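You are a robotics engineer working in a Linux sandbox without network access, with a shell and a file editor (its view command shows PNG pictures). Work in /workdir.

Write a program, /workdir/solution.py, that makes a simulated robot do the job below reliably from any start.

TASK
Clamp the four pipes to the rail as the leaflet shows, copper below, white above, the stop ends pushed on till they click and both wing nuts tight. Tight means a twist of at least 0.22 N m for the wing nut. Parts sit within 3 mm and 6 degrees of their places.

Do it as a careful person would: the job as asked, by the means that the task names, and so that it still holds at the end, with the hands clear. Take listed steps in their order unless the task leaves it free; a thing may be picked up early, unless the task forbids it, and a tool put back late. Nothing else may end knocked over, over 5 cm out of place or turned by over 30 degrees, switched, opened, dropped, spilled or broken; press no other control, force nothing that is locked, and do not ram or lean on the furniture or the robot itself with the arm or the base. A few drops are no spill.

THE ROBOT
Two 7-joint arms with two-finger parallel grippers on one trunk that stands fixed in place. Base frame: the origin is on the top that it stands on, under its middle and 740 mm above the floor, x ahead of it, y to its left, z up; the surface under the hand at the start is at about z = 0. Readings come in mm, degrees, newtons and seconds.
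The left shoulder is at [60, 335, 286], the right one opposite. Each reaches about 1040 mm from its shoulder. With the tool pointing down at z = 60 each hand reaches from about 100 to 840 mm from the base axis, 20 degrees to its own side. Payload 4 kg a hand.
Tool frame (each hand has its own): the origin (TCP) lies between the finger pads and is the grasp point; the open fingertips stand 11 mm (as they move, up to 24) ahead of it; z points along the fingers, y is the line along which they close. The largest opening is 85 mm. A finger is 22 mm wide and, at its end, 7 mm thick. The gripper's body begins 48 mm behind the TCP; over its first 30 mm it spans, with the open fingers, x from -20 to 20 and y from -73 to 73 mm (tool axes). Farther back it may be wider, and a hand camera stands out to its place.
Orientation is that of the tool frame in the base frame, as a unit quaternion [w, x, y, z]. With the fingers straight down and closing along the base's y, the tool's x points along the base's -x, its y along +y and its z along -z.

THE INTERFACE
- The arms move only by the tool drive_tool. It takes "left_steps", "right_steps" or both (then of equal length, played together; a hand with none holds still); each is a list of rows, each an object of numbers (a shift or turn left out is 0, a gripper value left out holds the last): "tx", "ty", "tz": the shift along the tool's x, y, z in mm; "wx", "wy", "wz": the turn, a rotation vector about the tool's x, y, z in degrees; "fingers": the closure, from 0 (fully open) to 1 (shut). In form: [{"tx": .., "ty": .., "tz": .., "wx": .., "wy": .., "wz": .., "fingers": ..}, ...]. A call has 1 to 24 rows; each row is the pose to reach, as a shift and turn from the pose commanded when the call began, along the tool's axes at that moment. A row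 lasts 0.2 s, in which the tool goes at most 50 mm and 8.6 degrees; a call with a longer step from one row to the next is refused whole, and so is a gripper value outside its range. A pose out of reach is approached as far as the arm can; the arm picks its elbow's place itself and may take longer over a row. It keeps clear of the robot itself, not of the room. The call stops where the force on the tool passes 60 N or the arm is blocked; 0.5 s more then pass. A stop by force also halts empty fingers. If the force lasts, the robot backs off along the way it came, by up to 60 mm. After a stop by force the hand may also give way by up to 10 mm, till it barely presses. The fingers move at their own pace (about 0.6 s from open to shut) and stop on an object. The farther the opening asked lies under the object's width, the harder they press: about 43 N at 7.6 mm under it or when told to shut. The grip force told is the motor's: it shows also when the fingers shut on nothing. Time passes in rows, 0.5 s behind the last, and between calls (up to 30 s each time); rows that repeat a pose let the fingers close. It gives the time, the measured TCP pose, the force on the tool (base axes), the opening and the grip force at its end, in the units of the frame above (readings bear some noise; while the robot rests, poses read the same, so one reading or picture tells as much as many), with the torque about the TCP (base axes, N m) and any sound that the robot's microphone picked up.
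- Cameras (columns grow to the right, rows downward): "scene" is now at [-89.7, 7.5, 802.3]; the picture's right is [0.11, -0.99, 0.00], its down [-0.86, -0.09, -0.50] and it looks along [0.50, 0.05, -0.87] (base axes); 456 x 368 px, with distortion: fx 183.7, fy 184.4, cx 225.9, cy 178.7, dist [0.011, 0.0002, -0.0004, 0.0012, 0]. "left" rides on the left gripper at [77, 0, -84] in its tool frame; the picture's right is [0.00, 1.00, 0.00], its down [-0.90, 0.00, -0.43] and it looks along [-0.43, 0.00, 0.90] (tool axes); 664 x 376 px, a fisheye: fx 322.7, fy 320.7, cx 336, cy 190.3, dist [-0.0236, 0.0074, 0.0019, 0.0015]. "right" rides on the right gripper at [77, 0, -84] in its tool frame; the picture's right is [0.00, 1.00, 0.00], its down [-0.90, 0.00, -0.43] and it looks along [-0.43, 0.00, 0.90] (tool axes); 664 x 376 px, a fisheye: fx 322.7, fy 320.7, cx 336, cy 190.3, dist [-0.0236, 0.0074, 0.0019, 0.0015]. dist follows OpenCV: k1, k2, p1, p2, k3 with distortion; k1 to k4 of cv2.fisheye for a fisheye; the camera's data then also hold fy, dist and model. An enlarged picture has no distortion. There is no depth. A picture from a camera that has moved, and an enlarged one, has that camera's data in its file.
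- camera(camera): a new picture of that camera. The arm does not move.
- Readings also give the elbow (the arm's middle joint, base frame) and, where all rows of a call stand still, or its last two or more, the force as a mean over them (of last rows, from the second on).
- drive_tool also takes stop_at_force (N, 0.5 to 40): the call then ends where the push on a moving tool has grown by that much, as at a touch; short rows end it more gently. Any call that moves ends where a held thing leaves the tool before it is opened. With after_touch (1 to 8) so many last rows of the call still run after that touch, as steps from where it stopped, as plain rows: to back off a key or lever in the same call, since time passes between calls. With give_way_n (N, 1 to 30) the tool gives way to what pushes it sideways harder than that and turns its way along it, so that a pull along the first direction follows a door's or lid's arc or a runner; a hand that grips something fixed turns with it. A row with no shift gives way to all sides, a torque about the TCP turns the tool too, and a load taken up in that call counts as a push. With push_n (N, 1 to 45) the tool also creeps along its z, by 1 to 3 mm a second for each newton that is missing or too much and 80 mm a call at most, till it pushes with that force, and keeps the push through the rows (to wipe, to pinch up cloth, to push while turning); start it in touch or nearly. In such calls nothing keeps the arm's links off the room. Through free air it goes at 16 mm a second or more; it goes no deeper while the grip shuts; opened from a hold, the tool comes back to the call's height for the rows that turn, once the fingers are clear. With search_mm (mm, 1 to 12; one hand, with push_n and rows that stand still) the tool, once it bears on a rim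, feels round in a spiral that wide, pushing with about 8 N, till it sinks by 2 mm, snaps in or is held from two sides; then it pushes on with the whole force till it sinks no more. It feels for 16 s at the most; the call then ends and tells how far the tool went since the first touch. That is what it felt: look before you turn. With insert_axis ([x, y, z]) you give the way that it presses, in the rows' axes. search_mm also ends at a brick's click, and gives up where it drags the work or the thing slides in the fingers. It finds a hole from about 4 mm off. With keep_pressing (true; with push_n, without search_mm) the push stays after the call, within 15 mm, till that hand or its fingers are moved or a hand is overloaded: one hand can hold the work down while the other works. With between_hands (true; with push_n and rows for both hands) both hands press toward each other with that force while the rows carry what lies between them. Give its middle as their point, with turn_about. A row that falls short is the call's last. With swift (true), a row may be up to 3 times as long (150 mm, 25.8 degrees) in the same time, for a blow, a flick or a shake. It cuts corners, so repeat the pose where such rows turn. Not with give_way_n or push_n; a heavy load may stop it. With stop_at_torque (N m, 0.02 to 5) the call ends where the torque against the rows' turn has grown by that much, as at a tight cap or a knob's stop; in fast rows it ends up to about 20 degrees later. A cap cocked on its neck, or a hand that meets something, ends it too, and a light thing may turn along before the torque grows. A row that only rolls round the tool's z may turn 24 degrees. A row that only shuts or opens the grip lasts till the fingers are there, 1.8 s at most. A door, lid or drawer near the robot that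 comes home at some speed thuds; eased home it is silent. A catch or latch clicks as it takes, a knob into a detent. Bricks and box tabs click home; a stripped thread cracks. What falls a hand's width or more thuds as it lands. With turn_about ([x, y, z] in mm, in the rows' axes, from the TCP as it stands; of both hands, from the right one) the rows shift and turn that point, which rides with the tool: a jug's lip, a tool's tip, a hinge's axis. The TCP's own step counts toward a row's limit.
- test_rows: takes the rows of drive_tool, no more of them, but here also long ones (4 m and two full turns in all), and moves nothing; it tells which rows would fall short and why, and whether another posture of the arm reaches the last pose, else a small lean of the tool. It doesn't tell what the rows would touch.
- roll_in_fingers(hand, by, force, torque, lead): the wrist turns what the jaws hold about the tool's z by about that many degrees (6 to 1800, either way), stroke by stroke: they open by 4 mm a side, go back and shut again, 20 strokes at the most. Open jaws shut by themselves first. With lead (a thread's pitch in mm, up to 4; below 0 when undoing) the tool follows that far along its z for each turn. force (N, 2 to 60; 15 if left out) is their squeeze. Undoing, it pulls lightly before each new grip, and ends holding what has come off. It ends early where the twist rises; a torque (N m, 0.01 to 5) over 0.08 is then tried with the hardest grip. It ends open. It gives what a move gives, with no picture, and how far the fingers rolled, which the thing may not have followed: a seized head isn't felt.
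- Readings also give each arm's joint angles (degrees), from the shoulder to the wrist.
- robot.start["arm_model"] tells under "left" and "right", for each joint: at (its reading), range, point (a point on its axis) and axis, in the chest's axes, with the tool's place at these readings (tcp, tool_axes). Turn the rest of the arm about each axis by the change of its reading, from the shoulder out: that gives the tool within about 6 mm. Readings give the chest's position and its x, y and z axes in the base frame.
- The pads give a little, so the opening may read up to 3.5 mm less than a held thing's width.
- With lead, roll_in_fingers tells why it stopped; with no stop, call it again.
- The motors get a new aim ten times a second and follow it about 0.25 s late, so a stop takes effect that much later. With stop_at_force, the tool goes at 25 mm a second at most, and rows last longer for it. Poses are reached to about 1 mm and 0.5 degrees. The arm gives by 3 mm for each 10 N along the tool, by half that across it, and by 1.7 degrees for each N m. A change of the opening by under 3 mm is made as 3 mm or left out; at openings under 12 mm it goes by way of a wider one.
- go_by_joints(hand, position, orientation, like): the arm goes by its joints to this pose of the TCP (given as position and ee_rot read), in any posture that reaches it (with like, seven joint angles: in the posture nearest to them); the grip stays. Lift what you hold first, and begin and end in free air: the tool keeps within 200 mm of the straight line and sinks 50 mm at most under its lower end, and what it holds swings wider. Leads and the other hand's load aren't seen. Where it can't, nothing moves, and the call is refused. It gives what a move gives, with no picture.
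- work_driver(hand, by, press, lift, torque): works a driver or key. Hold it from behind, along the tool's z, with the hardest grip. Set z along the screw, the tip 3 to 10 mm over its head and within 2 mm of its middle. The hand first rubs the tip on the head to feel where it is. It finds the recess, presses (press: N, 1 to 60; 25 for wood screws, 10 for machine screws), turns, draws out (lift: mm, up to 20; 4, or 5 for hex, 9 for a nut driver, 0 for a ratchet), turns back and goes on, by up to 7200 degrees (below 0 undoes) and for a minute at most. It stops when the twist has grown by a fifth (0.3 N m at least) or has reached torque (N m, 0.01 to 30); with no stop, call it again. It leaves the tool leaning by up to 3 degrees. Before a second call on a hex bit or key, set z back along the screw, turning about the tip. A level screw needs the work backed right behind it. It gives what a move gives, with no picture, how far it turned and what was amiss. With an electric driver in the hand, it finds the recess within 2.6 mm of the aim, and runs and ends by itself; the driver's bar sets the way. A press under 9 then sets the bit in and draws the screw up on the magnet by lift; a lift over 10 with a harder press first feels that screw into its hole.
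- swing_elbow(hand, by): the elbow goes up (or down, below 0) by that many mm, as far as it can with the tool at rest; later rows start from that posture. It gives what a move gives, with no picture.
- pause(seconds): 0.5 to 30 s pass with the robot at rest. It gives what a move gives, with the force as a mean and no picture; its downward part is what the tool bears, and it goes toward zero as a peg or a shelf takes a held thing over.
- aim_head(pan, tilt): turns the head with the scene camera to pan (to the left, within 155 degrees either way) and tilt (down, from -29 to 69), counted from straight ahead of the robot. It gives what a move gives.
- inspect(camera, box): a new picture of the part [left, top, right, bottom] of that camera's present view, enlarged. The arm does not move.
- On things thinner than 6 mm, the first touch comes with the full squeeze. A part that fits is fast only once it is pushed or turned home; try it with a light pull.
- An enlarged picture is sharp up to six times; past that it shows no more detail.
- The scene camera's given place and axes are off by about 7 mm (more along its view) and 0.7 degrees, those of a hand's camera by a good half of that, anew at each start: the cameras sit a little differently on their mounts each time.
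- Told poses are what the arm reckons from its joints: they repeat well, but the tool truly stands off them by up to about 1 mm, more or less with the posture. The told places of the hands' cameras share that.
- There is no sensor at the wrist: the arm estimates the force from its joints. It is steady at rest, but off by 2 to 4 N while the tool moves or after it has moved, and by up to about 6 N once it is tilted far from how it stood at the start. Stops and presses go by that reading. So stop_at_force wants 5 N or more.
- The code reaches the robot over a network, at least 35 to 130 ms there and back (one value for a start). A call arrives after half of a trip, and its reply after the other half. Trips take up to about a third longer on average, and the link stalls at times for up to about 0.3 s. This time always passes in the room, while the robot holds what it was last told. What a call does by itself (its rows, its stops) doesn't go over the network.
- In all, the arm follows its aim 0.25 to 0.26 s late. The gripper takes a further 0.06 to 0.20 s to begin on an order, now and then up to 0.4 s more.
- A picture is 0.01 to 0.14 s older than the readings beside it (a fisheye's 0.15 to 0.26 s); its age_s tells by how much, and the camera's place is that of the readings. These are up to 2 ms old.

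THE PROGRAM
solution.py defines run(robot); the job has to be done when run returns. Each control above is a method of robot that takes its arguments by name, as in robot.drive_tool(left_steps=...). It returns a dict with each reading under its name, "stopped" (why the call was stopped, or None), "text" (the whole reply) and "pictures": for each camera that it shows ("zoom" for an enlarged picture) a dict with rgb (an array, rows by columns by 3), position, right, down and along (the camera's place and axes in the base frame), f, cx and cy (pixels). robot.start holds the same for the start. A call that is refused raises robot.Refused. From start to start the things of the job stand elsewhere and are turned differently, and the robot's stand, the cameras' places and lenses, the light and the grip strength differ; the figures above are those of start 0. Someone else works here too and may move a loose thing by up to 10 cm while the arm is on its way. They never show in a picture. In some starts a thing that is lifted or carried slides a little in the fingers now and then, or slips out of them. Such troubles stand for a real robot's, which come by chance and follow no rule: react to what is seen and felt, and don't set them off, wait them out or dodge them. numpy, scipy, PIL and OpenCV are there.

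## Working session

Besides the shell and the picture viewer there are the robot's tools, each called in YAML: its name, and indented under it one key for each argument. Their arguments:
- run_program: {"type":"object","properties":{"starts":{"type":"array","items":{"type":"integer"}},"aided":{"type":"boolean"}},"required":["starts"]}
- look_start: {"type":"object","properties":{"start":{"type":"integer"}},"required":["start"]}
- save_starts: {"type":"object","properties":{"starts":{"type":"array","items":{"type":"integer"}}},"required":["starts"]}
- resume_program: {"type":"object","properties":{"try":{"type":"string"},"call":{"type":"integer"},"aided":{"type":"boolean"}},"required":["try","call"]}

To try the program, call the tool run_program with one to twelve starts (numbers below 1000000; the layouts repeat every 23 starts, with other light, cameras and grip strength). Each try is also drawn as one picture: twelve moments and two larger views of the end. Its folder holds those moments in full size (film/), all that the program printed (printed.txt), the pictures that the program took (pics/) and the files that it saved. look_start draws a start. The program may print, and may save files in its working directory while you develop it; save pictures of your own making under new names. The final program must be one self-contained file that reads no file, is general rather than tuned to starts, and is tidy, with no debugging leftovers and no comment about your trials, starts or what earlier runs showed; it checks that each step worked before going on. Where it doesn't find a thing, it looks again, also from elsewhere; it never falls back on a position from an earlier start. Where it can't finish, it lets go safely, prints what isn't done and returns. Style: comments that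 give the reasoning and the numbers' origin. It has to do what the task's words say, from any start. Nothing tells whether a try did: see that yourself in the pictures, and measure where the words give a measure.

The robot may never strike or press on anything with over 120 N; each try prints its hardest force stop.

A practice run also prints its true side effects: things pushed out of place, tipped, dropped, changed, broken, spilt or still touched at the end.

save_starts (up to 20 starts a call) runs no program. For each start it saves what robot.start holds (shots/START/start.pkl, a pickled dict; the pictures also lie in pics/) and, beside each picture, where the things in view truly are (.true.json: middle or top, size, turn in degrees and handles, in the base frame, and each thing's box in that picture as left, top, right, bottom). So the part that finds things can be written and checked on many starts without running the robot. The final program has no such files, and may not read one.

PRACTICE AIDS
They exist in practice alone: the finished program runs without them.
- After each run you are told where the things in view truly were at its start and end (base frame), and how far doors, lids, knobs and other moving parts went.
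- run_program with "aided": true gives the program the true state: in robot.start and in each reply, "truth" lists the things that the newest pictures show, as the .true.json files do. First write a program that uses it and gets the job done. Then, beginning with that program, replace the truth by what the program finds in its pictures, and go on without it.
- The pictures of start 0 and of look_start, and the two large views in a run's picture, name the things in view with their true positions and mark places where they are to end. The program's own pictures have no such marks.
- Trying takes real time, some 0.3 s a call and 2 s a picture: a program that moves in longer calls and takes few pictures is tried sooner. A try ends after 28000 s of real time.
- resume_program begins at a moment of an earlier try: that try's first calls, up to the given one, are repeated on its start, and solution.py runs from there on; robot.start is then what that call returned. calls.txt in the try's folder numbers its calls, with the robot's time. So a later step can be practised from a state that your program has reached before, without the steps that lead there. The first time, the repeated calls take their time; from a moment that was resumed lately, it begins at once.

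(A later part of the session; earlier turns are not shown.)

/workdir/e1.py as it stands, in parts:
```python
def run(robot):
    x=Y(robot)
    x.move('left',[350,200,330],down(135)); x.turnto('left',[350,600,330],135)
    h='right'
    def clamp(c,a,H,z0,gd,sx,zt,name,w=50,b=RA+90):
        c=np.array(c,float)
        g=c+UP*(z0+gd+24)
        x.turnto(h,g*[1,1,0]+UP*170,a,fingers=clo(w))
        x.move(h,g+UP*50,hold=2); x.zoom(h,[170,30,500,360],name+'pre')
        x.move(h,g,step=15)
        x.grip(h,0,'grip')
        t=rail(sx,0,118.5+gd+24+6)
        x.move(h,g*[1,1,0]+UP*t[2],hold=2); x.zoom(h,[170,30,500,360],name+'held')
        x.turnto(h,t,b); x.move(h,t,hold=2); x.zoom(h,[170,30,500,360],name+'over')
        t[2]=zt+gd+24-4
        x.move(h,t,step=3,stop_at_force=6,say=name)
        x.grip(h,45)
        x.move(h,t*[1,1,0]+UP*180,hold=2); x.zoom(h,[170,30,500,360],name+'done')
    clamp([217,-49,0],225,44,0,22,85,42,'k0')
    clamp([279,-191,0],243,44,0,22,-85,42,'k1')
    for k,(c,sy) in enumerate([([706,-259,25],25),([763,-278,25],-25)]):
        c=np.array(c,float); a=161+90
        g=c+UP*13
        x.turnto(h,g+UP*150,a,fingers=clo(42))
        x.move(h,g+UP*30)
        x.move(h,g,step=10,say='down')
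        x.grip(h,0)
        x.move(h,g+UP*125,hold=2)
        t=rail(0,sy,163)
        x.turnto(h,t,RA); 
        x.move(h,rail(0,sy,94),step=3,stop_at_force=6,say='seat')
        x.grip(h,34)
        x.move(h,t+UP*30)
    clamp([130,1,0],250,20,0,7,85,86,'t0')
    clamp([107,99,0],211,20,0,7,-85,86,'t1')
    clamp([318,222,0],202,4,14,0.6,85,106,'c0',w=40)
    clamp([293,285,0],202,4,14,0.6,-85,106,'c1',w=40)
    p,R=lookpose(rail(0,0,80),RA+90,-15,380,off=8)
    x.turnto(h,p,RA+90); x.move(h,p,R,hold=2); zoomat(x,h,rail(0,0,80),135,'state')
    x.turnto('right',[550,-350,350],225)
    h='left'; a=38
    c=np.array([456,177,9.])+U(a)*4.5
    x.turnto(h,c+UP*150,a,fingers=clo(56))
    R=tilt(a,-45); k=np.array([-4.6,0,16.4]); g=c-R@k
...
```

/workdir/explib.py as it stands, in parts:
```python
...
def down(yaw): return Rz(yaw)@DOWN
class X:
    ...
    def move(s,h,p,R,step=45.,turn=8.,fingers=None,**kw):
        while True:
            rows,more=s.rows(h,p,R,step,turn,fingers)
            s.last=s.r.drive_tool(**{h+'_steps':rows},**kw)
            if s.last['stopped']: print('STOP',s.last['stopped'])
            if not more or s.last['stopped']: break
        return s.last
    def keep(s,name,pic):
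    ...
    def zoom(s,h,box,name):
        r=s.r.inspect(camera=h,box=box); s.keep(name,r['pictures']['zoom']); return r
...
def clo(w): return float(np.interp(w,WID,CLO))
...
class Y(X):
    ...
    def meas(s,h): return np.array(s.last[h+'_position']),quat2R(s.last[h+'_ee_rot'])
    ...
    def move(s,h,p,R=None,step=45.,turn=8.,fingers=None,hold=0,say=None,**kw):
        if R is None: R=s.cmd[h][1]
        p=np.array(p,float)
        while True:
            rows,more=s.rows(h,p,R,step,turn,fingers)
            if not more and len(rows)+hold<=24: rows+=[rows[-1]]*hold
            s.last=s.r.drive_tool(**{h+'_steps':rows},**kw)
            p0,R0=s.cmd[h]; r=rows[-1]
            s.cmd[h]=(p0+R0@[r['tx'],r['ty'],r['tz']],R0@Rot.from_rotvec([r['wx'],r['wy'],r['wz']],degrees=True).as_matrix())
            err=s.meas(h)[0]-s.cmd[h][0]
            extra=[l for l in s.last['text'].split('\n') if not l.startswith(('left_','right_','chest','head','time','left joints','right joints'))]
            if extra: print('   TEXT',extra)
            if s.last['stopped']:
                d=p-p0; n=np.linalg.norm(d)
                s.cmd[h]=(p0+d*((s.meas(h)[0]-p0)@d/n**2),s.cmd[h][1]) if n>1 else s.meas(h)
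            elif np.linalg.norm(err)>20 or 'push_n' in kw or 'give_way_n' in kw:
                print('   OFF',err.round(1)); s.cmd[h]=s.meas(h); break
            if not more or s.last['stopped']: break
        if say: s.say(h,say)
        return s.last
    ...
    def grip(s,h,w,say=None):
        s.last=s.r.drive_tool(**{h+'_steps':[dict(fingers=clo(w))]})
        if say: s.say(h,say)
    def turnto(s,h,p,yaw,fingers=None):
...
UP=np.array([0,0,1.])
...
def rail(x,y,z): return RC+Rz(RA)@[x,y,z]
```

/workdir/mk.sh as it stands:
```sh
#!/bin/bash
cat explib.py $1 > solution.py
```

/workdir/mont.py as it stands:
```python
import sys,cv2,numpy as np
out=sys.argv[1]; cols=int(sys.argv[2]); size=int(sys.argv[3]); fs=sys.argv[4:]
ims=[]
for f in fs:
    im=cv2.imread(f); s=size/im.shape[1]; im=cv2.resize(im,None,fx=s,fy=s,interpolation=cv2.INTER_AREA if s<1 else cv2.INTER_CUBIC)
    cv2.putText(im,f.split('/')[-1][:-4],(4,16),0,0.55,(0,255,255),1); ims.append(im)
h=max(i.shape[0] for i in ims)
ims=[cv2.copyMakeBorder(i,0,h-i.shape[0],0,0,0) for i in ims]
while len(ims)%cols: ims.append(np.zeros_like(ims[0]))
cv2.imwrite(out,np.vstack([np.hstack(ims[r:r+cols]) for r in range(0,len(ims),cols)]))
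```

resume_program:
  try: "010_start0"
  call: 135

```text
start 0: the program ran to its end; ended at 408 s after 133 calls; force stops 0; side effects: ps nut0 is still touched; picture: runs/011_start0/film.png
truly, at the start (base frame, mm): green clamp half middle [205.0, 333.0, 10.0], turned 32.0 degrees; black middle clamp middle [217.0, -49.0, 22.0], turned 135.0 degrees; green clamp half middle [130.0, 1.0, 10.0], turned 160.0 degrees; clamp cover plate middle [318.0, 222.0, 16.0], turned 112.0 degrees; green clamp half middle [233.0, 76.0, 10.0], turned 139.0 degrees; black middle clamp middle [279.0, -191.0, 22.0], turned 153.0 degrees; green clamp half middle [107.0, 99.0, 10.0], turned 121.0 degrees; clamp cover plate middle [293.0, 285.0, 16.0], turned 112.0 degrees; copper pipe length middle [592.0, -220.0, 25.0], turned 161.0 degrees; copper pipe length middle [649.0, -239.0, 25.0], turned 161.0 degrees; white pipe length middle [706.0, -259.0, 25.0], turned 161.0 degrees; white pipe length middle [762.0, -278.0, 25.0], turned 161.0 degrees; wing nut middle [456.0, 177.0, 9.0], turned 128.0 degrees; wing nut middle [532.0, -48.0, 9.0], turned 58.0 degrees; pipe stop end middle [437.0, 79.0, 14.0], turned -179.0 degrees; pipe stop end middle [542.0, 88.0, 14.0], turned 120.0 degrees
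truly, at the end (base frame, mm): green clamp half middle [477.0, -137.0, 32.0], turned 135.0 degrees; black middle clamp middle [356.0, -17.0, 64.0], turned 135.0 degrees; green clamp half middle [356.0, -17.0, 96.0], turned 135.0 degrees; clamp cover plate middle [317.0, 224.0, 16.0], turned 112.0 degrees; green clamp half middle [356.0, -18.0, 32.0], turned 135.0 degrees; black middle clamp middle [477.0, -137.0, 64.0], turned 135.0 degrees; green clamp half middle [477.0, -137.0, 96.0], turned 135.0 degrees; clamp cover plate middle [293.0, 286.0, 16.0], turned 112.0 degrees; copper pipe length middle [400.0, -96.0, 42.0], turned 45.0 degrees; copper pipe length middle [434.0, -60.0, 42.0], turned 45.0 degrees; white pipe length middle [398.0, -94.0, 86.0], turned 45.0 degrees; white pipe length middle [433.0, -58.0, 86.0], turned 45.0 degrees; wing nut middle [357.0, -17.0, 133.0], turned -135.0 degrees; wing nut middle [532.0, -48.0, 9.0], turned 58.0 degrees; pipe stop end middle [341.0, 33.0, 42.0], turned 45.0 degrees; pipe stop end middle [542.0, 88.0, 14.0], turned 120.0 degrees

   TEXT ["stopped in row 15 (right hand): the force on the tool changed by as much as was asked; the commanded pose now lies on the row's line, as far along as the tool got"]
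t1 t 333.7 [ 477.6 -136.7  117.6] err [0.7 0.6 0. ] [ 0.1 -0.1 -0.1] F [1.3, 0.4, -0.1] M [-0.35, 0.22, -0.04] w 30.1 43.1
grip t 342.5 [319.5 223.8  42. ] err [1.5 1.8 3.4] [0.2 0.  0. ] F [1.2, 0.2, 2.2] M [-0.22, 0.2, 0.17] w 0.0 32.3
   TEXT ["stopped in row 5 (right hand): the force on the tool changed by as much as was asked; the commanded pose now lies on the row's line, as far along as the tool got"]
c0 t 349.1 [356.9 -16.8 141.9] err [0.6 0.7 0. ] [ 0.3 -0.  -0. ] F [1.1, 0.6, 0.7] M [-0.19, 0.07, 0.24] w 0.0 31.9
grip t 357.4 [294.8 287.4  41.9] err [1.8 2.4 3.3] [ 0.2 -0.1  0. ] F [0.8, 0.3, 2.1] M [-0.15, 0.04, -0.15] w 0.0 32.2
   TEXT ["stopped in row 5 (right hand): the force on the tool changed by as much as was asked; the commanded pose now lies on the row's line, as far along as the tool got"]
c1 t 364.8 [ 477.4 -136.8  142. ] err [0.5 0.5 0. ] [ 0.3  0.1 -0.2] F [1.1, 0.0, 0.8] M [-0.23, 0.34, 0.03] w 0.0 32.4
down t 382.2 [465.7 185.9  22.7] err [-0.4  1.  -1.1] [ 0.4  0.  -0. ] F [-0.1, 0.1, 2.9] M [0.1, -0.34, 0.23] w 56.4 0.1
grip t 383.7 [466.3 186.1  23.9] err [0.2 1.2 0.1] [ 0.1 -0.1 -0. ] F [-1.0, -0.2, 4.5] M [0.1, -0.51, 0.29] w 41.9 42.6
up t 385.0 [465.8 186.1  83. ] err [-0.3  1.2 -0.8] [0.2 0.1 0.1] F [1.4, 0.4, 0.2] M [-0.01, -0.17, 0.05] w 41.9 42.4
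over t 392.6 [358.7 130.7  34.6] err [-0.3  0.6 -1.2] [-0.   0.4 -0.1] F [-0.8, 1.4, 0.9] M [-0.17, -0.41, 0.33] w 41.9 42.7
   TEXT ["stopped in row 9 (left hand): the force on the tool changed by as much as was asked; the commanded pose now lies on the row's line, as far along as the tool got"]
lay t 395.1 [358.5 130.7  24.7] err [-0.5  0.6  0. ] [ 0.2  0.  -0. ] F [0.7, 0.6, 4.0] M [0.11, -0.7, 0.27] w 41.9 42.5
open t 396.1 [358.5 130.7  24.6] err [-0.5  0.6 -0.1] [ 0.2  0.  -0. ] F [0.6, 0.7, 3.5] M [0.11, -0.71, 0.28] w 53.6 0.1
down t 401.7 [344.4 126.5  28.4] err [-0.6  1.5 -0. ] [0.4 0.2 0.1] F [0.6, 0.8, 1.5] M [-0.21, 0.02, 0.14] w 53.6 0.0
grip t 403.2 [344.3 126.6  28.7] err [-0.7  1.6  0.3] [0.3 0.1 0.1] F [0.6, 0.7, 1.7] M [-0.21, 0.02, 0.15] w 41.9 42.7
up t 404.8 [345.2 125.2 158.9] err [0.2 0.2 0.5] [0.3 0.1 0.1] F [1.7, 1.2, 0.5] M [-0.15, 0.23, -0.05] w 41.9 42.5
over t 408.4 [356.7 -17.2 150.3] err [ 0.4  0.3 -0.6] [ 0.4 -0.   0.3] F [0.5, 1.2, 0.9] M [-0.22, 0.02, 0.14] w 41.9 42.7
```

```bash
cd /workdir/runs/011_start0; grep -v TEXT printed.txt | head -12 | cut -c1-150; tail -1 calls.txt; python3 ../../mont.py ../../pics/m2.png 5 360 k0pre.png k0held.png k0over.png k0done.png t0over.png t0done.png c0pre.png c0held.png state.png npre.png nheld.png nlaid.png npre2.png nheld2.png nover.png
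```

```text
grip t 223.8 [218.  -47.4  48.4] err [1.  1.6 2.4] [0.4 0.3 0. ] F [1.0, 0.4, 3.4] M [-0.49, 0.45, 0.23] w 30.1 42.5
k0 t 236.7 [357.3 -16.7  90.2] err [1.  0.8 0. ] [ 0.2  0.1 -0.2] F [2.0, 0.7, 1.1] M [-0.29, 0.14, -0.03] w 30.1 42.3
grip t 245.3 [ 279.5 -189.4   45. ] err [ 0.5  1.6 -1. ] [ 0.2  0.1 -0.1] F [0.4, 0.1, -0.1] M [-0.27, 0.1, 0.21] w 30.1 42.6
k1 t 257.0 [ 478.1 -136.7   87. ] err [1.2 0.6 0. ] [ 0.3 -0.  -0.1] F [0.6, -0.4, 0.3] M [-0.38, 0.08, 0.2] w 30.1 43.0
down t 263.8 [ 706.5 -257.8   37. ] err [ 0.5  1.2 -1. ] [ 0.3  0.2 -0.2] F [0.6, 1.6, 0.4] M [-0.45, 0.07, 0.01] w 42.5 0.1
seat t 276.0 [399.6 -95.   98.9] err [0.6 0.1 0. ] [ 0.3  0.  -0.2] F [0.8, -0.2, 0.0] M [-0.26, 0.1, -0.03] w 21.7 42.6
down t 284.8 [ 763.6 -277.4   37. ] err [ 0.6  0.6 -1. ] [ 0.3 -0.1 -0.2] F [1.4, 0.8, -0.4] M [-0.2, 0.21, 0.1] w 42.5 0.0
seat t 296.5 [434.6 -59.1  97.8] err [0.4 0.6 0. ] [-0.  -0.1 -0.1] F [-0.1, 0.3, 1.2] M [-0.32, 0.13, -0.09] w 21.7 42.7
grip t 307.2 [130.7   2.3  31.4] err [0.7 1.3 0.4] [ 0.2 -0.  -0.1] F [0.8, -0.2, 0.0] M [-0.16, 0.26, 0.28] w 30.1 42.4
t0 t 315.8 [357.2 -16.6 117.2] err [ 0.9  0.9 -0. ] [ 0.1 -0.1 -0. ] F [0.7, 1.2, -0.1] M [-0.39, 0.19, 0.18] w 30.1 42.9
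grip t 324.3 [107.6 100.4  31.6] err [0.6 1.4 0.6] [ 0.1 -0.1 -0.1] F [1.6, -0.4, 0.5] M [0.04, 0.43, 0.05] w 30.1 42.4
t1 t 333.7 [ 477.6 -136.7  117.6] err [0.7 0.6 0. ] [ 0.1 -0.1 -0.1] F [1.3, 0.4, -0.1] M [-0.35, 0.22, -0.04] w 30.1 43.1
268 408.4 s inspect
```

View /workdir/pics/m2.png

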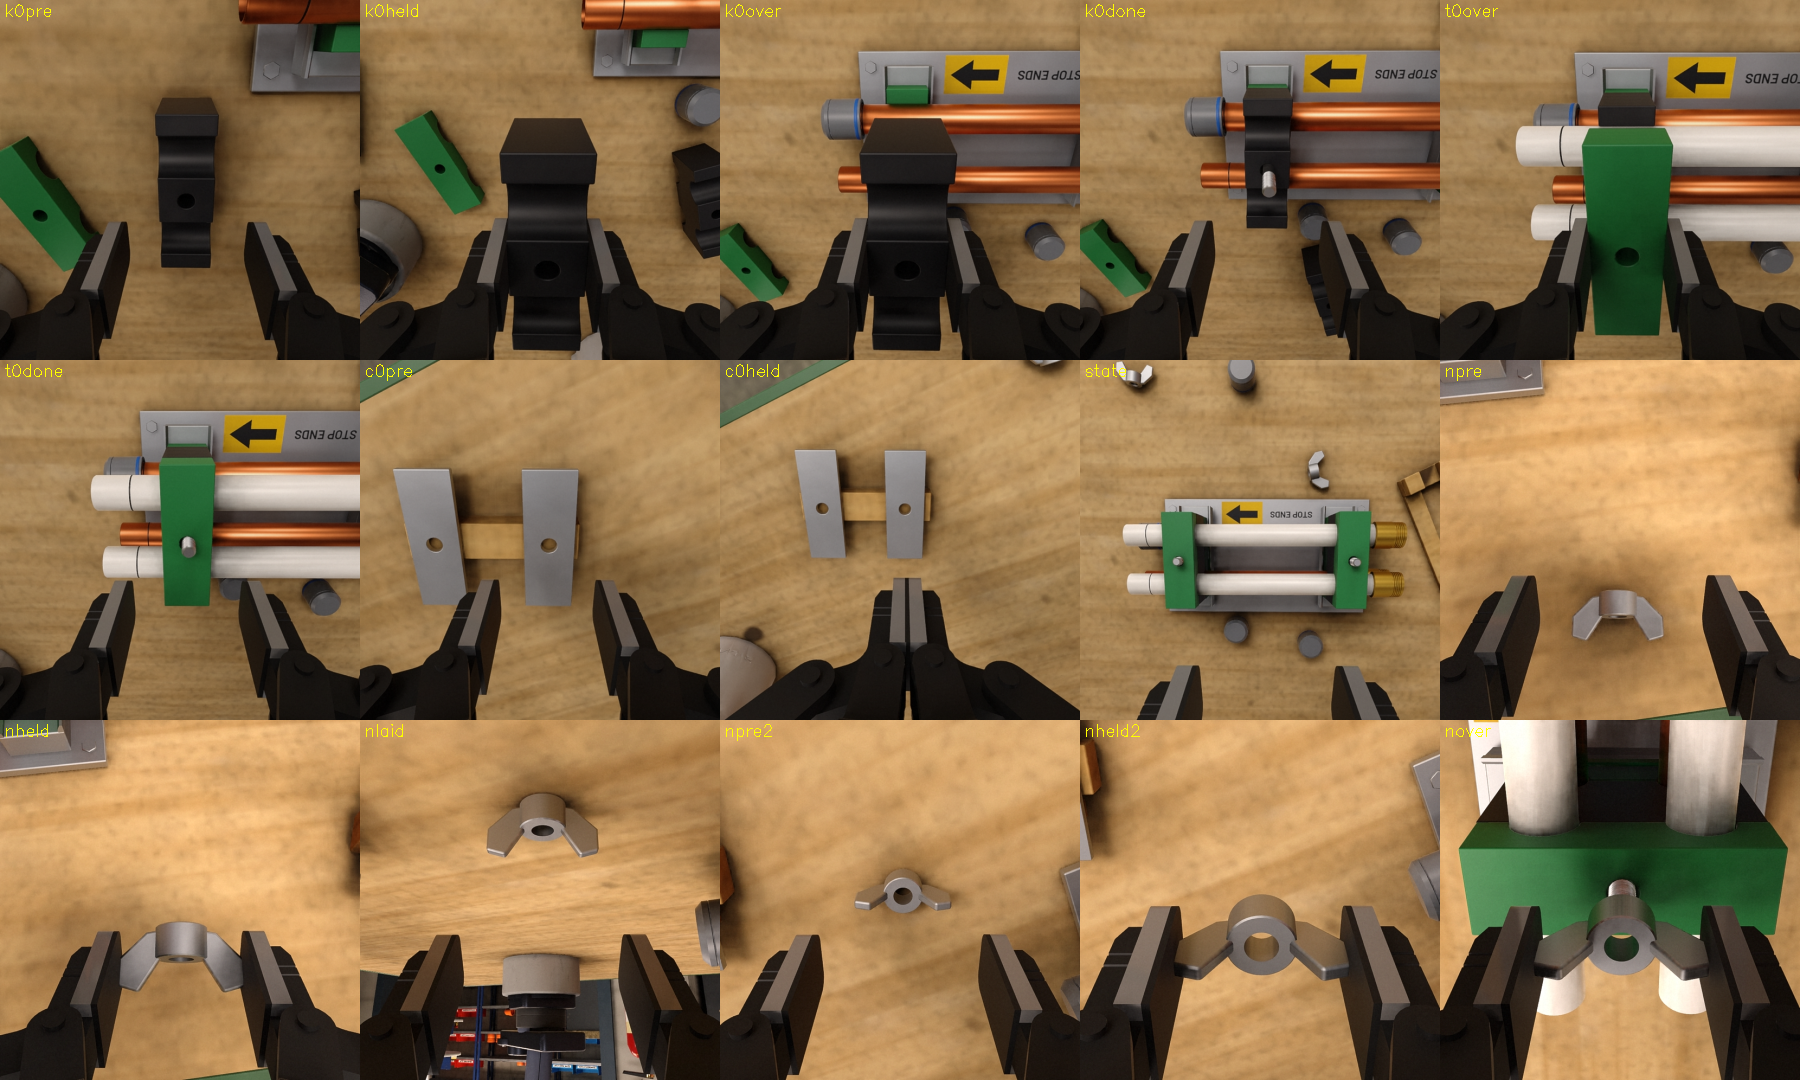

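```bash
cd /workdir; awk '$2>333 && $2<340' runs/011_start0/calls.txt; python3 - <<'E'
s=open('explib.py').read()
s=s.replace("""            if not more or s.last['stopped']: break
        if say""","""            elif np.linalg.norm(s.last[h+'_wrist_force'])<4 and 'stop_at_torque' not in kw:
                pm,Rm=s.meas(h); pc,Rc=s.cmd[h]
                s.cmd[h]=(pc+0.4*(pm-pc),Rot.from_rotvec(0.3*Rot.from_matrix(Rm@Rc.T).as_rotvec()).as_matrix()@Rc)
            if not more or s.last['stopped']: break
        if say""").replace("if extra: print","if extra and 'changed by as much' not in extra[0]: print")
open('explib.py','w').write(s)
s=open('e1.py').read()
a=s.index("    x.move('left',[350,200,330]"); b=s.index("    h='right'")
s=s[:a]+s[b:]
a=s.index("    clamp([217"); b=s.index("    clamp([318")
s=s[:a]+s[b:]
s=s.replace("        x.move(h,g,step=15)\n","        x.move(h,g+UP*8,step=15); x.move(h,g-UP*6,step=1.5,stop_at_force=5,say='touch'); x.move(h,x.cmd[h][0]+UP*1.5,say='rise')\n")
open('e1.py','w').write(s)
E
./mk.sh e1.py
```

```text
210 333.7 s drive_tool
211 334.7 s drive_tool
212 336.0 s drive_tool
213 336.1 s inspect
214 338.5 s drive_tool
215 339.9 s drive_tool
216 339.9 s inspect
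```

resume_program:
  try: "011_start0"
  call: 213

```text
start 0: the program ran to its end; ended at 417 s after 59 calls; force stops 0; side effects: ps nut0 is still touched; picture: runs/012_start0/film.png
truly, at the start (base frame, mm): green clamp half middle [205.0, 333.0, 10.0], turned 32.0 degrees; black middle clamp middle [217.0, -49.0, 22.0], turned 135.0 degrees; green clamp half middle [130.0, 1.0, 10.0], turned 160.0 degrees; clamp cover plate middle [318.0, 222.0, 16.0], turned 112.0 degrees; green clamp half middle [233.0, 76.0, 10.0], turned 139.0 degrees; black middle clamp middle [279.0, -191.0, 22.0], turned 153.0 degrees; green clamp half middle [107.0, 99.0, 10.0], turned 121.0 degrees; clamp cover plate middle [293.0, 285.0, 16.0], turned 112.0 degrees; copper pipe length middle [592.0, -220.0, 25.0], turned 161.0 degrees; copper pipe length middle [649.0, -239.0, 25.0], turned 161.0 degrees; white pipe length middle [706.0, -259.0, 25.0], turned 161.0 degrees; white pipe length middle [762.0, -278.0, 25.0], turned 161.0 degrees; wing nut middle [456.0, 177.0, 9.0], turned 128.0 degrees; wing nut middle [532.0, -48.0, 9.0], turned 58.0 degrees; pipe stop end middle [437.0, 79.0, 14.0], turned -179.0 degrees; pipe stop end middle [542.0, 88.0, 14.0], turned 120.0 degrees
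truly, at the end (base frame, mm): green clamp half middle [477.0, -137.0, 32.0], turned 135.0 degrees; black middle clamp middle [356.0, -17.0, 64.0], turned 135.0 degrees; green clamp half middle [356.0, -17.0, 96.0], turned 135.0 degrees; clamp cover plate middle [356.0, -17.0, 108.0], turned 135.0 degrees; green clamp half middle [356.0, -18.0, 32.0], turned 135.0 degrees; black middle clamp middle [477.0, -137.0, 64.0], turned 135.0 degrees; green clamp half middle [477.0, -137.0, 96.0], turned 135.0 degrees; clamp cover plate middle [478.0, -138.0, 108.0], turned 135.0 degrees; copper pipe length middle [400.0, -96.0, 42.0], turned 45.0 degrees; copper pipe length middle [434.0, -60.0, 42.0], turned 45.0 degrees; white pipe length middle [398.0, -94.0, 86.0], turned 45.0 degrees; white pipe length middle [433.0, -58.0, 86.0], turned 45.0 degrees; wing nut middle [357.0, -18.0, 134.0], turned -134.0 degrees; wing nut middle [532.0, -48.0, 9.0], turned 58.0 degrees; pipe stop end middle [341.0, 33.0, 42.0], turned 45.0 degrees; pipe stop end middle [542.0, 88.0, 14.0], turned 120.0 degrees
touch t 343.9 [318.2 222.4  36.4] err [ 0.2  0.4 -0. ] [0.  0.1 0.1] F [1.5, -0.8, 1.7] M [-0.17, 0.29, 0.21] w 40.0 0.0
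rise t 344.7 [317.9 222.4  37.4] err [-0.1  0.2 -0.3] [0.  0.  0.1] F [0.9, 0.2, 0.8] M [-0.25, 0.2, 0.16] w 40.3 0.0
grip t 345.8 [318.2 222.6  37.8] err [0.2 0.4 0.1] [ 0.  -0.1  0.1] F [0.8, 0.7, 2.1] M [-0.28, 0.14, 0.21] w 30.1 42.9
c0 t 353.8 [356.4 -17.2 129.7] err [ 0.1  0.3 -0. ] [ 0.   0.  -0.1] F [0.3, 0.7, 1.1] M [-0.5, 0.03, 0.08] w 30.1 42.7
touch t 364.4 [293.3 285.2  36.5] err [0.3 0.2 0. ] [-0.1  0.   0.1] F [1.1, -0.1, 1.8] M [-0.15, 0.29, -0.13] w 40.0 0.3
rise t 365.1 [293.1 284.9  37.7] err [ 0.  -0.  -0.2] [0.  0.  0.1] F [0.8, 0.3, 0.6] M [-0.08, 0.26, -0.21] w 40.0 0.0
grip t 366.3 [293.1 284.8  37.8] err [ 0.  -0.1 -0.1] [-0.1  0.  -0.4] F [1.1, 0.0, 0.6] M [0.07, 0.29, -0.17] w 30.1 43.3
c1 t 373.7 [ 476.  -136.9  141.3] err [-0.7  0.3 -0. ] [-0.1  0.  -0.2] F [2.7, 0.5, -1.2] M [-0.4, 0.22, 0.04] w 30.1 43.1
down t 390.7 [466.1 185.8  23.5] err [-0.   0.5 -0.2] [-0.1  0.1  0.1] F [0.2, 0.3, 2.9] M [0.15, -0.57, 0.2] w 56.4 0.1
grip t 392.2 [466.2 185.9  23.8] err [0.1 0.6 0.1] [-0.2  0.1 -0.1] F [0.1, 0.5, 2.9] M [0.14, -0.55, 0.22] w 41.9 43.0
up t 393.6 [465.6 185.4  83.9] err [-0.3  0.3  0. ] [ 0. -0.  0.] F [-0.3, 0.8, 0.6] M [-0.01, -0.43, 0.21] w 41.9 43.3
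over t 401.1 [358.8 129.9  36.2] err [-0.1 -0.1  0.2] [-0.1 -0.  -0. ] F [0.1, -0.3, 1.5] M [0.08, -0.5, 0.2] w 41.9 42.7
lay t 403.8 [359.2 129.4  24.8] err [ 0.3 -0.7 -0. ] [-0.1  0.1 -0. ] F [-0.1, 0.5, 3.0] M [-0.1, -0.52, 0.31] w 41.9 42.2
open t 404.8 [359.2 129.4  24.8] err [ 0.3 -0.7 -0. ] [-0.1  0.1 -0. ] F [0.0, 0.4, 2.6] M [-0.1, -0.53, 0.3] w 53.6 0.1
down t 410.4 [344.5 124.7  27.7] err [-0.3 -0.2 -0.4] [ 0.1  0.1 -0. ] F [0.5, 1.2, 2.5] M [-0.09, -0.11, 0.11] w 53.6 0.0
grip t 411.9 [344.8 125.1  28.6] err [0.  0.2 0.5] [ 0.2  0.  -0. ] F [1.0, 1.2, 1.7] M [-0.15, 0.04, 0.09] w 41.9 42.8
up t 413.4 [344.8 125.3 158.9] err [-0.1  0.2  0.3] [-0. -0. -0.] F [0.9, -0.4, 0.6] M [0.01, 0.17, 0.0] w 41.9 42.6
over t 417.1 [356.7 -17.8 151.2] err [ 0.2 -0.2  0.2] [-0.1  0.1 -0.1] F [0.9, 0.7, 1.2] M [-0.24, 0.09, 0.02] w 41.9 42.5
```

```bash
cd /workdir; tail -1 runs/012_start0/calls.txt; cat > e1.py <<'E'
def run(robot):
    x=Y(robot); h='left'
    x.move(h,rail(85,0,118.5+28.4-8),down(135),step=0.7,stop_at_force=5,say='touch')
    x.zoom(h,[230,110,440,320],'touch')
    for k in range(4):
        r=robot.roll_in_fingers(hand=h,by=720,force=30,torque=0.35,lead=1.25); x.last=r
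        print([l for l in r['text'].split('\n') if not l.startswith(('right','chest','head'))])
        x.zoom(h,[230,110,440,320],f'roll{k}')
E
./mk.sh e1.py
```

```text
272 417.1 s inspect
```

resume_program:
  try: "012_start0"
  call: 272

```text
start 0: the program ran to its end; ended at 616 s after 10 calls; force stops 0; side effects: none; picture: runs/013_start0/film.png
truly, at the start (base frame, mm): green clamp half middle [205.0, 333.0, 10.0], turned 32.0 degrees; black middle clamp middle [217.0, -49.0, 22.0], turned 135.0 degrees; green clamp half middle [130.0, 1.0, 10.0], turned 160.0 degrees; clamp cover plate middle [318.0, 222.0, 16.0], turned 112.0 degrees; green clamp half middle [233.0, 76.0, 10.0], turned 139.0 degrees; black middle clamp middle [279.0, -191.0, 22.0], turned 153.0 degrees; green clamp half middle [107.0, 99.0, 10.0], turned 121.0 degrees; clamp cover plate middle [293.0, 285.0, 16.0], turned 112.0 degrees; copper pipe length middle [592.0, -220.0, 25.0], turned 161.0 degrees; copper pipe length middle [649.0, -239.0, 25.0], turned 161.0 degrees; white pipe length middle [706.0, -259.0, 25.0], turned 161.0 degrees; white pipe length middle [762.0, -278.0, 25.0], turned 161.0 degrees; wing nut middle [456.0, 177.0, 9.0], turned 128.0 degrees; wing nut middle [532.0, -48.0, 9.0], turned 58.0 degrees; pipe stop end middle [437.0, 79.0, 14.0], turned -179.0 degrees; pipe stop end middle [542.0, 88.0, 14.0], turned 120.0 degrees
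truly, at the end (base frame, mm): green clamp half middle [477.0, -137.0, 32.0], turned 135.0 degrees; black middle clamp middle [356.0, -17.0, 64.0], turned 135.0 degrees; green clamp half middle [356.0, -17.0, 96.0], turned 135.0 degrees; clamp cover plate middle [356.0, -17.0, 108.0], turned 135.0 degrees; green clamp half middle [356.0, -18.0, 32.0], turned 135.0 degrees; black middle clamp middle [477.0, -137.0, 64.0], turned 135.0 degrees; green clamp half middle [477.0, -137.0, 96.0], turned 135.0 degrees; clamp cover plate middle [478.0, -138.0, 108.0], turned 135.0 degrees; copper pipe length middle [400.0, -96.0, 42.0], turned 45.0 degrees; copper pipe length middle [434.0, -60.0, 42.0], turned 45.0 degrees; white pipe length middle [398.0, -94.0, 86.0], turned 45.0 degrees; white pipe length middle [433.0, -58.0, 86.0], turned 45.0 degrees; wing nut middle [357.0, -18.0, 121.0], turned -75.0 degrees; wing nut middle [532.0, -48.0, 9.0], turned 58.0 degrees; pipe stop end middle [341.0, 33.0, 42.0], turned 45.0 degrees; pipe stop end middle [542.0, 88.0, 14.0], turned 120.0 degrees
touch t 420.1 [356.7 -17.1 145.9] err [ 0.2  0.5 -0. ] [-0.2  0.2 -0.2] F [0.5, 1.2, 1.6] M [-0.17, 0.01, 0.17] w 41.9 42.7
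['time_s: 470.9', 'left_position: [357.2, -17.7, 142.8]', 'left_ee_rot: [0.006, 0.383, 0.924, -0.002]', 'left_wrist_force: [1.0, 1.3, 0.3]', 'left_mean force: [0.92, 1.18, 0.49]', 'left_moment: [-0.23, 0.01, 0.03]', 'left_width: 61.7', 'left_grip_force: 0.0', 'left_joint angles: [11.7, 48.3, -66.2, 97.7, 48.3, 66.7, 133.5]', 'left_elbow: [366.1, 275.9, 569.9]', 'fingers rolled: 720.0', 'strokes: 5']
['time_s: 532.6', 'left_position: [357.3, -17.8, 141.5]', 'left_ee_rot: [0.005, 0.386, 0.923, -0.005]', 'left_wrist_force: [0.5, 0.9, 1.9]', 'left_mean force: [0.68, 1.1, 1.9]', 'left_moment: [-0.16, -0.05, 0.04]', 'left_width: 61.7', 'left_grip_force: 0.0', 'left_joint angles: [13.4, 45.2, -60.6, 98.0, 43.9, 62.9, 137.6]', 'left_elbow: [348.0, 270.0, 586.1]', 'fingers rolled: 720.0', 'strokes: 5']
['time_s: 604.8', 'left_position: [357.2, -16.8, 137.1]', 'left_ee_rot: [-0.004, -0.682, 0.731, -0.002]', 'left_wrist_force: [1.9, 1.5, 1.4]', 'left_mean force: [1.53, 1.53, 1.83]', 'left_moment: [-0.33, 0.29, 0.29]', 'left_width: 17.1', 'left_grip_force: 42.7', 'left_joint angles: [30.3, 33.9, -28.2, 98.6, 19.0, 51.9, 27.8]', 'left_elbow: [263.1, 218.1, 636.9]', 'fingers rolled: 637.0', 'strokes: 5', 'stopped: the grip shut on nothing']
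['time_s: 616.2', 'left_position: [357.3, -16.8, 136.9]', 'left_ee_rot: [-0.004, -0.649, 0.761, -0.002]', 'left_wrist_force: [0.0, 0.8, 2.1]', 'left_mean force: [0.06, 0.87, 2.11]', 'left_moment: [-0.05, -0.07, 0.12]', 'left_width: 25.7', 'left_grip_force: 0.1', 'left_joint angles: [29.5, 34.2, -29.5, 98.5, 20.0, 52.3, 32.1]', 'left_elbow: [267.0, 220.0, 635.1]', 'fingers rolled: 2.0', 'strokes: 2', 'stopped: the twist at the wrist rose to the torque asked for']
```

```bash
cd /workdir/runs/013_start0; python3 ../../mont.py ../../pics/m2.png 5 360 touch.png roll?.png
```

```text
(no output)
```

View /workdir/pics/m2.png

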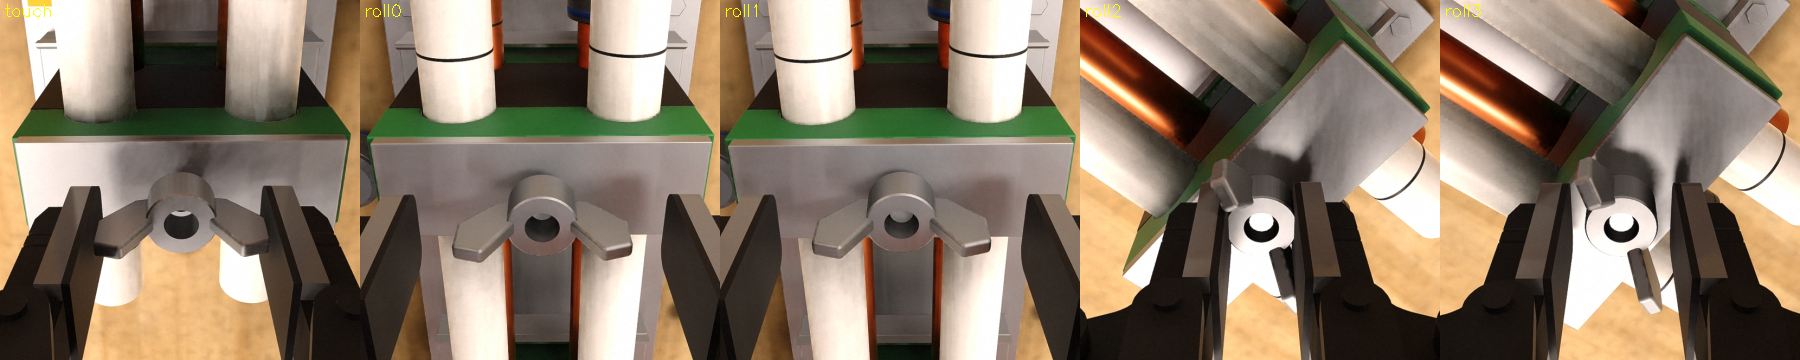

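```bash
cd /workdir; tail -16 runs/012_start0/calls.txt | tr '\n' ';'; cat > e1.py <<'E'
def run(robot):
    x=Y(robot); h='left'
    g=np.array([345,125,27.2]); a=110
    x.move(h,g+UP*50,down(200)); x.move(h,g+UP*50,down(a),hold=2,fingers=clo(34)); x.zoom(h,[200,60,470,330],'npre2')
    x.move(h,g,step=10,say='down')
    x.grip(h,0,'grip')
    x.move(h,g+UP*130,hold=2,say='up'); x.zoom(h,[230,110,440,320],'nheld2')
    yaw=285
    x.turnto(h,rail(85,0,118.5+27.2+6),yaw); x.move(h,rail(85,0,118.5+27.2+4),hold=2,say='over'); x.zoom(h,[230,110,440,320],'nover')
    print(x.last['left_joint angles'],x.last["left joints allow a turn about the tool's z of"])
    x.move(h,rail(85,0,118.5+27.2-8),step=0.7,stop_at_force=5,say='touch')
    x.zoom(h,[230,110,440,320],'touch')
    z=x.cmd[h][0][2]-0.8
    def turn(d,dz,**kw):
        nonlocal z,yaw
        n=int(np.ceil(abs(d)/kw.pop('per',22.5)))
        rows=[dict(wz=d*i/n,tz=dz*i/n) for i in range(1,n+1)]
        r=x.last=robot.drive_tool(left_steps=rows,**kw)
        pm,Rm=x.meas(h); yaw=np.degrees(np.arctan2(-Rm[0,1],Rm[1,1]))
        print('turn',d,r['time_s'],pm,round(yaw,1),r['left_wrist_force'],r['left_moment'],r['left_width'],r['left_joint angles'][6],(r['stopped'] or '')[:60],r.get('heard'))
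        return r
    turn(270,1.7)
    x.grip(h,56); x.zoom(h,[230,110,440,320],'first'); turn(-180,0); x.grip(h,0)
    for k in range(12):
        r=turn(180,0.625,stop_at_torque=0.25)
        if r['stopped']: break
        x.grip(h,56); turn(-180,0); x.grip(h,0)
    x.zoom(h,[230,110,440,320],'end')
    for k in range(14):
        r=turn(3,0)
        if r.get('heard'): break
    x.zoom(h,[230,110,440,320],'end2')
E
./mk.sh e1.py
```

```text
257 396.6 s drive_tool;258 399.4 s drive_tool;259 401.1 s drive_tool;260 403.8 s drive_tool;261 404.8 s drive_tool;262 406.5 s drive_tool;263 406.6 s inspect;264 408.8 s drive_tool;265 408.8 s inspect;266 410.4 s drive_tool;267 411.9 s drive_tool;268 413.4 s drive_tool;269 413.5 s inspect;270 415.9 s drive_tool;271 417.1 s drive_tool;272 417.1 s inspect;
```

resume_program:
  try: "012_start0"
  call: 265

```text
start 0: the program ran to its end; ended at 451 s after 35 calls; force stops 0; side effects: ps nut0 is still touched; picture: runs/014_start0/film.png
truly, at the start (base frame, mm): green clamp half middle [205.0, 333.0, 10.0], turned 32.0 degrees; black middle clamp middle [217.0, -49.0, 22.0], turned 135.0 degrees; green clamp half middle [130.0, 1.0, 10.0], turned 160.0 degrees; clamp cover plate middle [318.0, 222.0, 16.0], turned 112.0 degrees; green clamp half middle [233.0, 76.0, 10.0], turned 139.0 degrees; black middle clamp middle [279.0, -191.0, 22.0], turned 153.0 degrees; green clamp half middle [107.0, 99.0, 10.0], turned 121.0 degrees; clamp cover plate middle [293.0, 285.0, 16.0], turned 112.0 degrees; copper pipe length middle [592.0, -220.0, 25.0], turned 161.0 degrees; copper pipe length middle [649.0, -239.0, 25.0], turned 161.0 degrees; white pipe length middle [706.0, -259.0, 25.0], turned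 161.0 degrees; white pipe length middle [762.0, -278.0, 25.0], turned 161.0 degrees; wing nut middle [456.0, 177.0, 9.0], turned 128.0 degrees; wing nut middle [532.0, -48.0, 9.0], turned 58.0 degrees; pipe stop end middle [437.0, 79.0, 14.0], turned -179.0 degrees; pipe stop end middle [542.0, 88.0, 14.0], turned 120.0 degrees
truly, at the end (base frame, mm): green clamp half middle [477.0, -137.0, 32.0], turned 135.0 degrees; black middle clamp middle [356.0, -17.0, 64.0], turned 135.0 degrees; green clamp half middle [356.0, -17.0, 96.0], turned 135.0 degrees; clamp cover plate middle [356.0, -17.0, 108.0], turned 135.0 degrees; green clamp half middle [356.0, -18.0, 32.0], turned 135.0 degrees; black middle clamp middle [477.0, -137.0, 64.0], turned 135.0 degrees; green clamp half middle [477.0, -137.0, 96.0], turned 135.0 degrees; clamp cover plate middle [478.0, -138.0, 108.0], turned 135.0 degrees; copper pipe length middle [400.0, -96.0, 42.0], turned 45.0 degrees; copper pipe length middle [434.0, -60.0, 42.0], turned 45.0 degrees; white pipe length middle [398.0, -94.0, 86.0], turned 45.0 degrees; white pipe length middle [433.0, -58.0, 86.0], turned 45.0 degrees; wing nut middle [357.0, -18.0, 127.0], turned 84.0 degrees; wing nut middle [532.0, -48.0, 9.0], turned 58.0 degrees; pipe stop end middle [341.0, 33.0, 42.0], turned 45.0 degrees; pipe stop end middle [542.0, 88.0, 14.0], turned 120.0 degrees
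down t 414.8 [344.6 124.5  27.2] err [-0.2 -0.3  0. ] [-0.1  0.1  0.1] F [1.4, 0.8, 1.7] M [-0.23, 0.17, 0.06] w 33.5 0.0
grip t 416.0 [344.6 124.4  27.3] err [-0.2 -0.4  0.1] [-0.1  0.1  0.1] F [1.3, 0.8, 1.9] M [-0.22, 0.17, 0.06] w 18.0 42.9
up t 417.5 [345.  124.3 157.7] err [ 0.  -0.4  0.3] [-0.1  0.   0. ] F [1.0, 1.1, 1.3] M [-0.14, 0.12, 0.02] w 18.0 43.2
over t 424.3 [356.  -17.7 149.5] err [-0.2 -0.1 -0.1] [ 0.   0.  -0.1] F [1.9, 0.0, 1.2] M [-0.2, 0.25, 0.04] w 18.0 42.9
[35.5, 31.6, -20.8, 97.5, 13.4, 53.3, -166.6] [360.0, -80.0]
touch t 427.5 [357.1 -17.6 144.3] err [ 0.9 -0.1  0. ] [0.  0.  0.1] F [1.6, 0.9, 2.1] M [-0.28, 0.05, 0.12] w 18.0 43.4
turn 270 432.2 [357.3 -17.5 143.5] 15.1 [3.7, 0.5, 3.0] [-0.17, -0.03, 0.12] 18.0 60.0  None
turn -180 436.2 [355.8 -17.6 142.3] -164.8 [0.7, 0.8, 0.6] [-0.07, 0.02, -0.01] 55.5 -40.9  None
turn 180 439.8 [356.5 -16.9 142.1] 121.2 [1.7, 0.8, 1.2] [-0.17, 0.24, 0.07] 18.0 -0.9 stopped in row 5 (left hand): the torque grew by the amount  None
turn 3 440.6 [356.6 -16.9 142.1] 118.5 [-0.1, 0.8, 2.4] [-0.08, -0.11, 0.1] 18.0 1.5  None
turn 3 441.4 [356.6 -16.9 142. ] 115.3 [1.2, 1.6, 1.6] [-0.29, 0.02, 0.1] 18.0 4.1  None
turn 3 442.2 [356.7 -16.8 142. ] 112.4 [1.5, 2.0, 1.5] [-0.35, 0.01, 0.06] 18.0 6.6  None
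turn 3 442.9 [356.7 -16.8 142. ] 109.4 [1.7, 0.9, 0.5] [-0.15, 0.05, 0.16] 18.0 9.1  None
turn 3 443.7 [356.8 -16.8 142. ] 106.4 [0.8, 1.7, 1.4] [-0.34, 0.08, 0.1] 18.0 11.6  None
turn 3 444.4 [356.8 -16.8 142. ] 103.4 [1.6, 1.2, 1.3] [-0.23, 0.29, 0.07] 18.0 14.1  None
turn 3 445.2 [356.9 -16.8 142. ] 100.2 [1.0, 1.0, 1.4] [-0.37, 0.11, 0.23] 18.0 16.8  None
turn 3 446.0 [356.9 -16.8 142. ] 97.5 [0.6, 0.5, 1.0] [-0.23, 0.04, 0.18] 18.0 19.0  None
turn 3 446.7 [357.  -16.8 142. ] 94.6 [0.9, 0.9, 1.5] [-0.17, 0.05, 0.1] 18.0 21.4  None
turn 3 447.7 [357.  -16.8 142. ] 91.5 [1.0, 0.4, 1.0] [-0.08, 0.14, 0.2] 18.0 24.1  None
turn 3 448.4 [357.  -16.8 142. ] 88.5 [1.7, 0.4, 1.0] [-0.11, -0.12, 0.03] 18.0 26.5  None
turn 3 449.2 [357.1 -16.7 142.2] 85.5 [3.2, 1.5, 0.9] [-0.28, -0.09, 0.24] 18.0 29.0  None
turn 3 450.0 [357.1 -16.7 142.1] 82.6 [3.9, 0.4, 1.5] [-0.22, 0.07, 0.26] 18.0 31.5  None
turn 3 450.7 [357.2 -16.7 142.1] 79.4 [4.6, 1.1, 1.0] [-0.17, 0.21, 0.15] 18.0 34.0  None
```

```bash
cd /workdir; tail -1 runs/014_start0/calls.txt; cat > e1.py <<'E'
def run(robot):
    x=Y(robot); h='left'
    def turn(d,dz,**kw):
        n=int(np.ceil(abs(d)/kw.pop('per',22.5)))
        rows=[dict(wz=d*i/n,tz=dz*i/n) for i in range(1,n+1)]
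        rows+=[rows[-1]]*kw.pop('hold',0)
        r=x.last=robot.drive_tool(left_steps=rows,**kw)
        pm,Rm=x.meas(h); yaw=np.degrees(np.arctan2(-Rm[0,1],Rm[1,1]))
        if d>0: print(d,r['time_s'],pm,round(yaw,1),r['left_wrist_force'],r['left_moment'][2],r['left_width'],r['left_joint angles'][6],(r['stopped'] or '')[:17],r.get('heard'))
        return r
    for k in range(13):
        x.grip(h,56); turn(-180,0); x.grip(h,0)
        r=turn(180,0.625,stop_at_torque=0.5)
        if r['stopped']: break
    x.zoom(h,[230,110,440,320],'end')
    for k in range(16):
        r=turn(2.5,0,hold=3)
        if r.get('heard'): break
    x.zoom(h,[230,110,440,320],'end2')
E
./mk.sh e1.py
```

```text
300 450.8 s inspect
```

resume_program:
  try: "014_start0"
  call: 300

```text
start 0: the program ran to its end; ended at 554 s after 58 calls; force stops 0; side effects: ps nut0 is still touched; picture: runs/015_start0/film.png
truly, at the start (base frame, mm): green clamp half middle [205.0, 333.0, 10.0], turned 32.0 degrees; black middle clamp middle [217.0, -49.0, 22.0], turned 135.0 degrees; green clamp half middle [130.0, 1.0, 10.0], turned 160.0 degrees; clamp cover plate middle [318.0, 222.0, 16.0], turned 112.0 degrees; green clamp half middle [233.0, 76.0, 10.0], turned 139.0 degrees; black middle clamp middle [279.0, -191.0, 22.0], turned 153.0 degrees; green clamp half middle [107.0, 99.0, 10.0], turned 121.0 degrees; clamp cover plate middle [293.0, 285.0, 16.0], turned 112.0 degrees; copper pipe length middle [592.0, -220.0, 25.0], turned 161.0 degrees; copper pipe length middle [649.0, -239.0, 25.0], turned 161.0 degrees; white pipe length middle [706.0, -259.0, 25.0], turned 161.0 degrees; white pipe length middle [762.0, -278.0, 25.0], turned 161.0 degrees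; wing nut middle [456.0, 177.0, 9.0], turned 128.0 degrees; wing nut middle [532.0, -48.0, 9.0], turned 58.0 degrees; pipe stop end middle [437.0, 79.0, 14.0], turned -179.0 degrees; pipe stop end middle [542.0, 88.0, 14.0], turned 120.0 degrees
truly, at the end (base frame, mm): green clamp half middle [477.0, -137.0, 32.0], turned 135.0 degrees; black middle clamp middle [356.0, -17.0, 64.0], turned 135.0 degrees; green clamp half middle [356.0, -17.0, 96.0], turned 135.0 degrees; clamp cover plate middle [356.0, -17.0, 108.0], turned 135.0 degrees; green clamp half middle [356.0, -18.0, 32.0], turned 135.0 degrees; black middle clamp middle [477.0, -137.0, 64.0], turned 135.0 degrees; green clamp half middle [477.0, -137.0, 96.0], turned 135.0 degrees; clamp cover plate middle [478.0, -138.0, 108.0], turned 135.0 degrees; copper pipe length middle [400.0, -96.0, 42.0], turned 45.0 degrees; copper pipe length middle [434.0, -60.0, 42.0], turned 45.0 degrees; white pipe length middle [398.0, -94.0, 86.0], turned 45.0 degrees; white pipe length middle [433.0, -58.0, 86.0], turned 45.0 degrees; wing nut middle [357.0, -18.0, 121.0], turned 125.0 degrees; wing nut middle [532.0, -48.0, 9.0], turned 58.0 degrees; pipe stop end middle [341.0, 33.0, 42.0], turned 45.0 degrees; pipe stop end middle [542.0, 88.0, 14.0], turned 120.0 degrees
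180 459.0 [357.  -18.3 141.7] 79.0 [-0.6, -1.2, 1.0] -0.01 18.0 14.1  None
180 467.1 [356.9 -18.  141.3] 79.3 [1.3, -0.8, 0.6] 0.18 18.0 13.7  None
180 474.9 [357.1 -18.1 140.5] 79.2 [-0.2, 0.9, 1.6] 0.01 17.7 13.6  None
180 483.0 [356.9 -17.9 140.2] 79.3 [1.1, -1.1, 2.6] 0.03 17.7 13.4  None
180 491.0 [357.1 -18.1 139.1] 79.2 [0.7, -0.5, 1.9] 0.0 17.7 13.6  None
180 499.8 [357.2 -17.  139.1] 79.5 [4.8, 2.7, 3.5] 0.16 16.7 12.9  None
180 508.4 [357.2 -18.2 137.7] 79.2 [0.6, -0.8, 2.2] 0.09 16.7 13.1  None
180 516.6 [356.9 -18.2 137.3] 79.3 [2.8, -1.2, 1.3] 0.21 16.4 12.9  None
180 524.4 [357.1 -17.7 137. ] 79.2 [3.3, -1.3, 1.4] 0.0 16.4 12.9  None
180 532.2 [356.4 -17.1 136.8] 129.1 [1.4, 1.8, 1.4] -0.26 16.4 -12.8 stopped in row 7  None
2.5 533.7 [356.5 -17.1 136.8] 127.5 [1.1, 0.6, 1.6] 0.07 16.7 -11.5  None
2.5 535.0 [356.5 -17.1 136.8] 125.3 [1.7, 0.0, 1.8] 0.2 16.7 -9.5  None
2.5 536.4 [356.6 -17.3 136.8] 122.8 [0.3, -0.4, 1.8] 0.08 17.1 -7.5  None
2.5 537.8 [356.7 -17.4 136.8] 120.3 [1.0, -0.8, 2.1] 0.67 17.1 -5.5  None
2.5 539.1 [356.8 -17.5 136.8] 118.5 [1.1, -0.1, 2.9] 0.52 17.7 -3.8  None
2.5 540.5 [356.8 -17.5 136.8] 116.2 [2.4, 0.1, 1.8] 0.7 17.7 -1.9  None
2.5 541.8 [356.8 -17.5 136.6] 113.6 [0.9, 2.0, 3.8] 0.78 17.7 0.2  None
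2.5 543.2 [356.8 -17.5 136.5] 111.3 [0.8, 0.4, 0.8] 1.12 18.0 2.3  None
2.5 544.6 [356.8 -17.5 136.5] 108.8 [1.8, 0.1, 1.3] 0.97 18.0 4.4  None
2.5 545.9 [356.8 -17.5 136.5] 106.3 [0.8, 0.8, 2.1] 1.15 18.0 6.5  None
2.5 547.3 [356.9 -17.5 136.5] 104.1 [1.2, 0.5, 1.6] 1.1 18.0 8.3  None
2.5 548.6 [356.9 -17.5 136.5] 101.7 [-0.1, 0.5, 2.2] 1.22 18.3 10.3  None
2.5 550.0 [356.9 -17.5 136.5] 99.2 [-0.5, 1.3, 1.3] 1.2 18.3 12.3  None
2.5 551.4 [356.9 -17.5 136.5] 96.8 [2.7, 0.0, 1.2] 1.18 18.3 14.4  None
2.5 552.9 [356.9 -17.5 136.5] 94.3 [1.2, -0.5, 0.6] 1.35 18.3 16.4  None
2.5 554.2 [356.9 -17.5 136.5] 91.9 [2.2, -1.5, 1.2] 1.25 18.9 18.2  None
```

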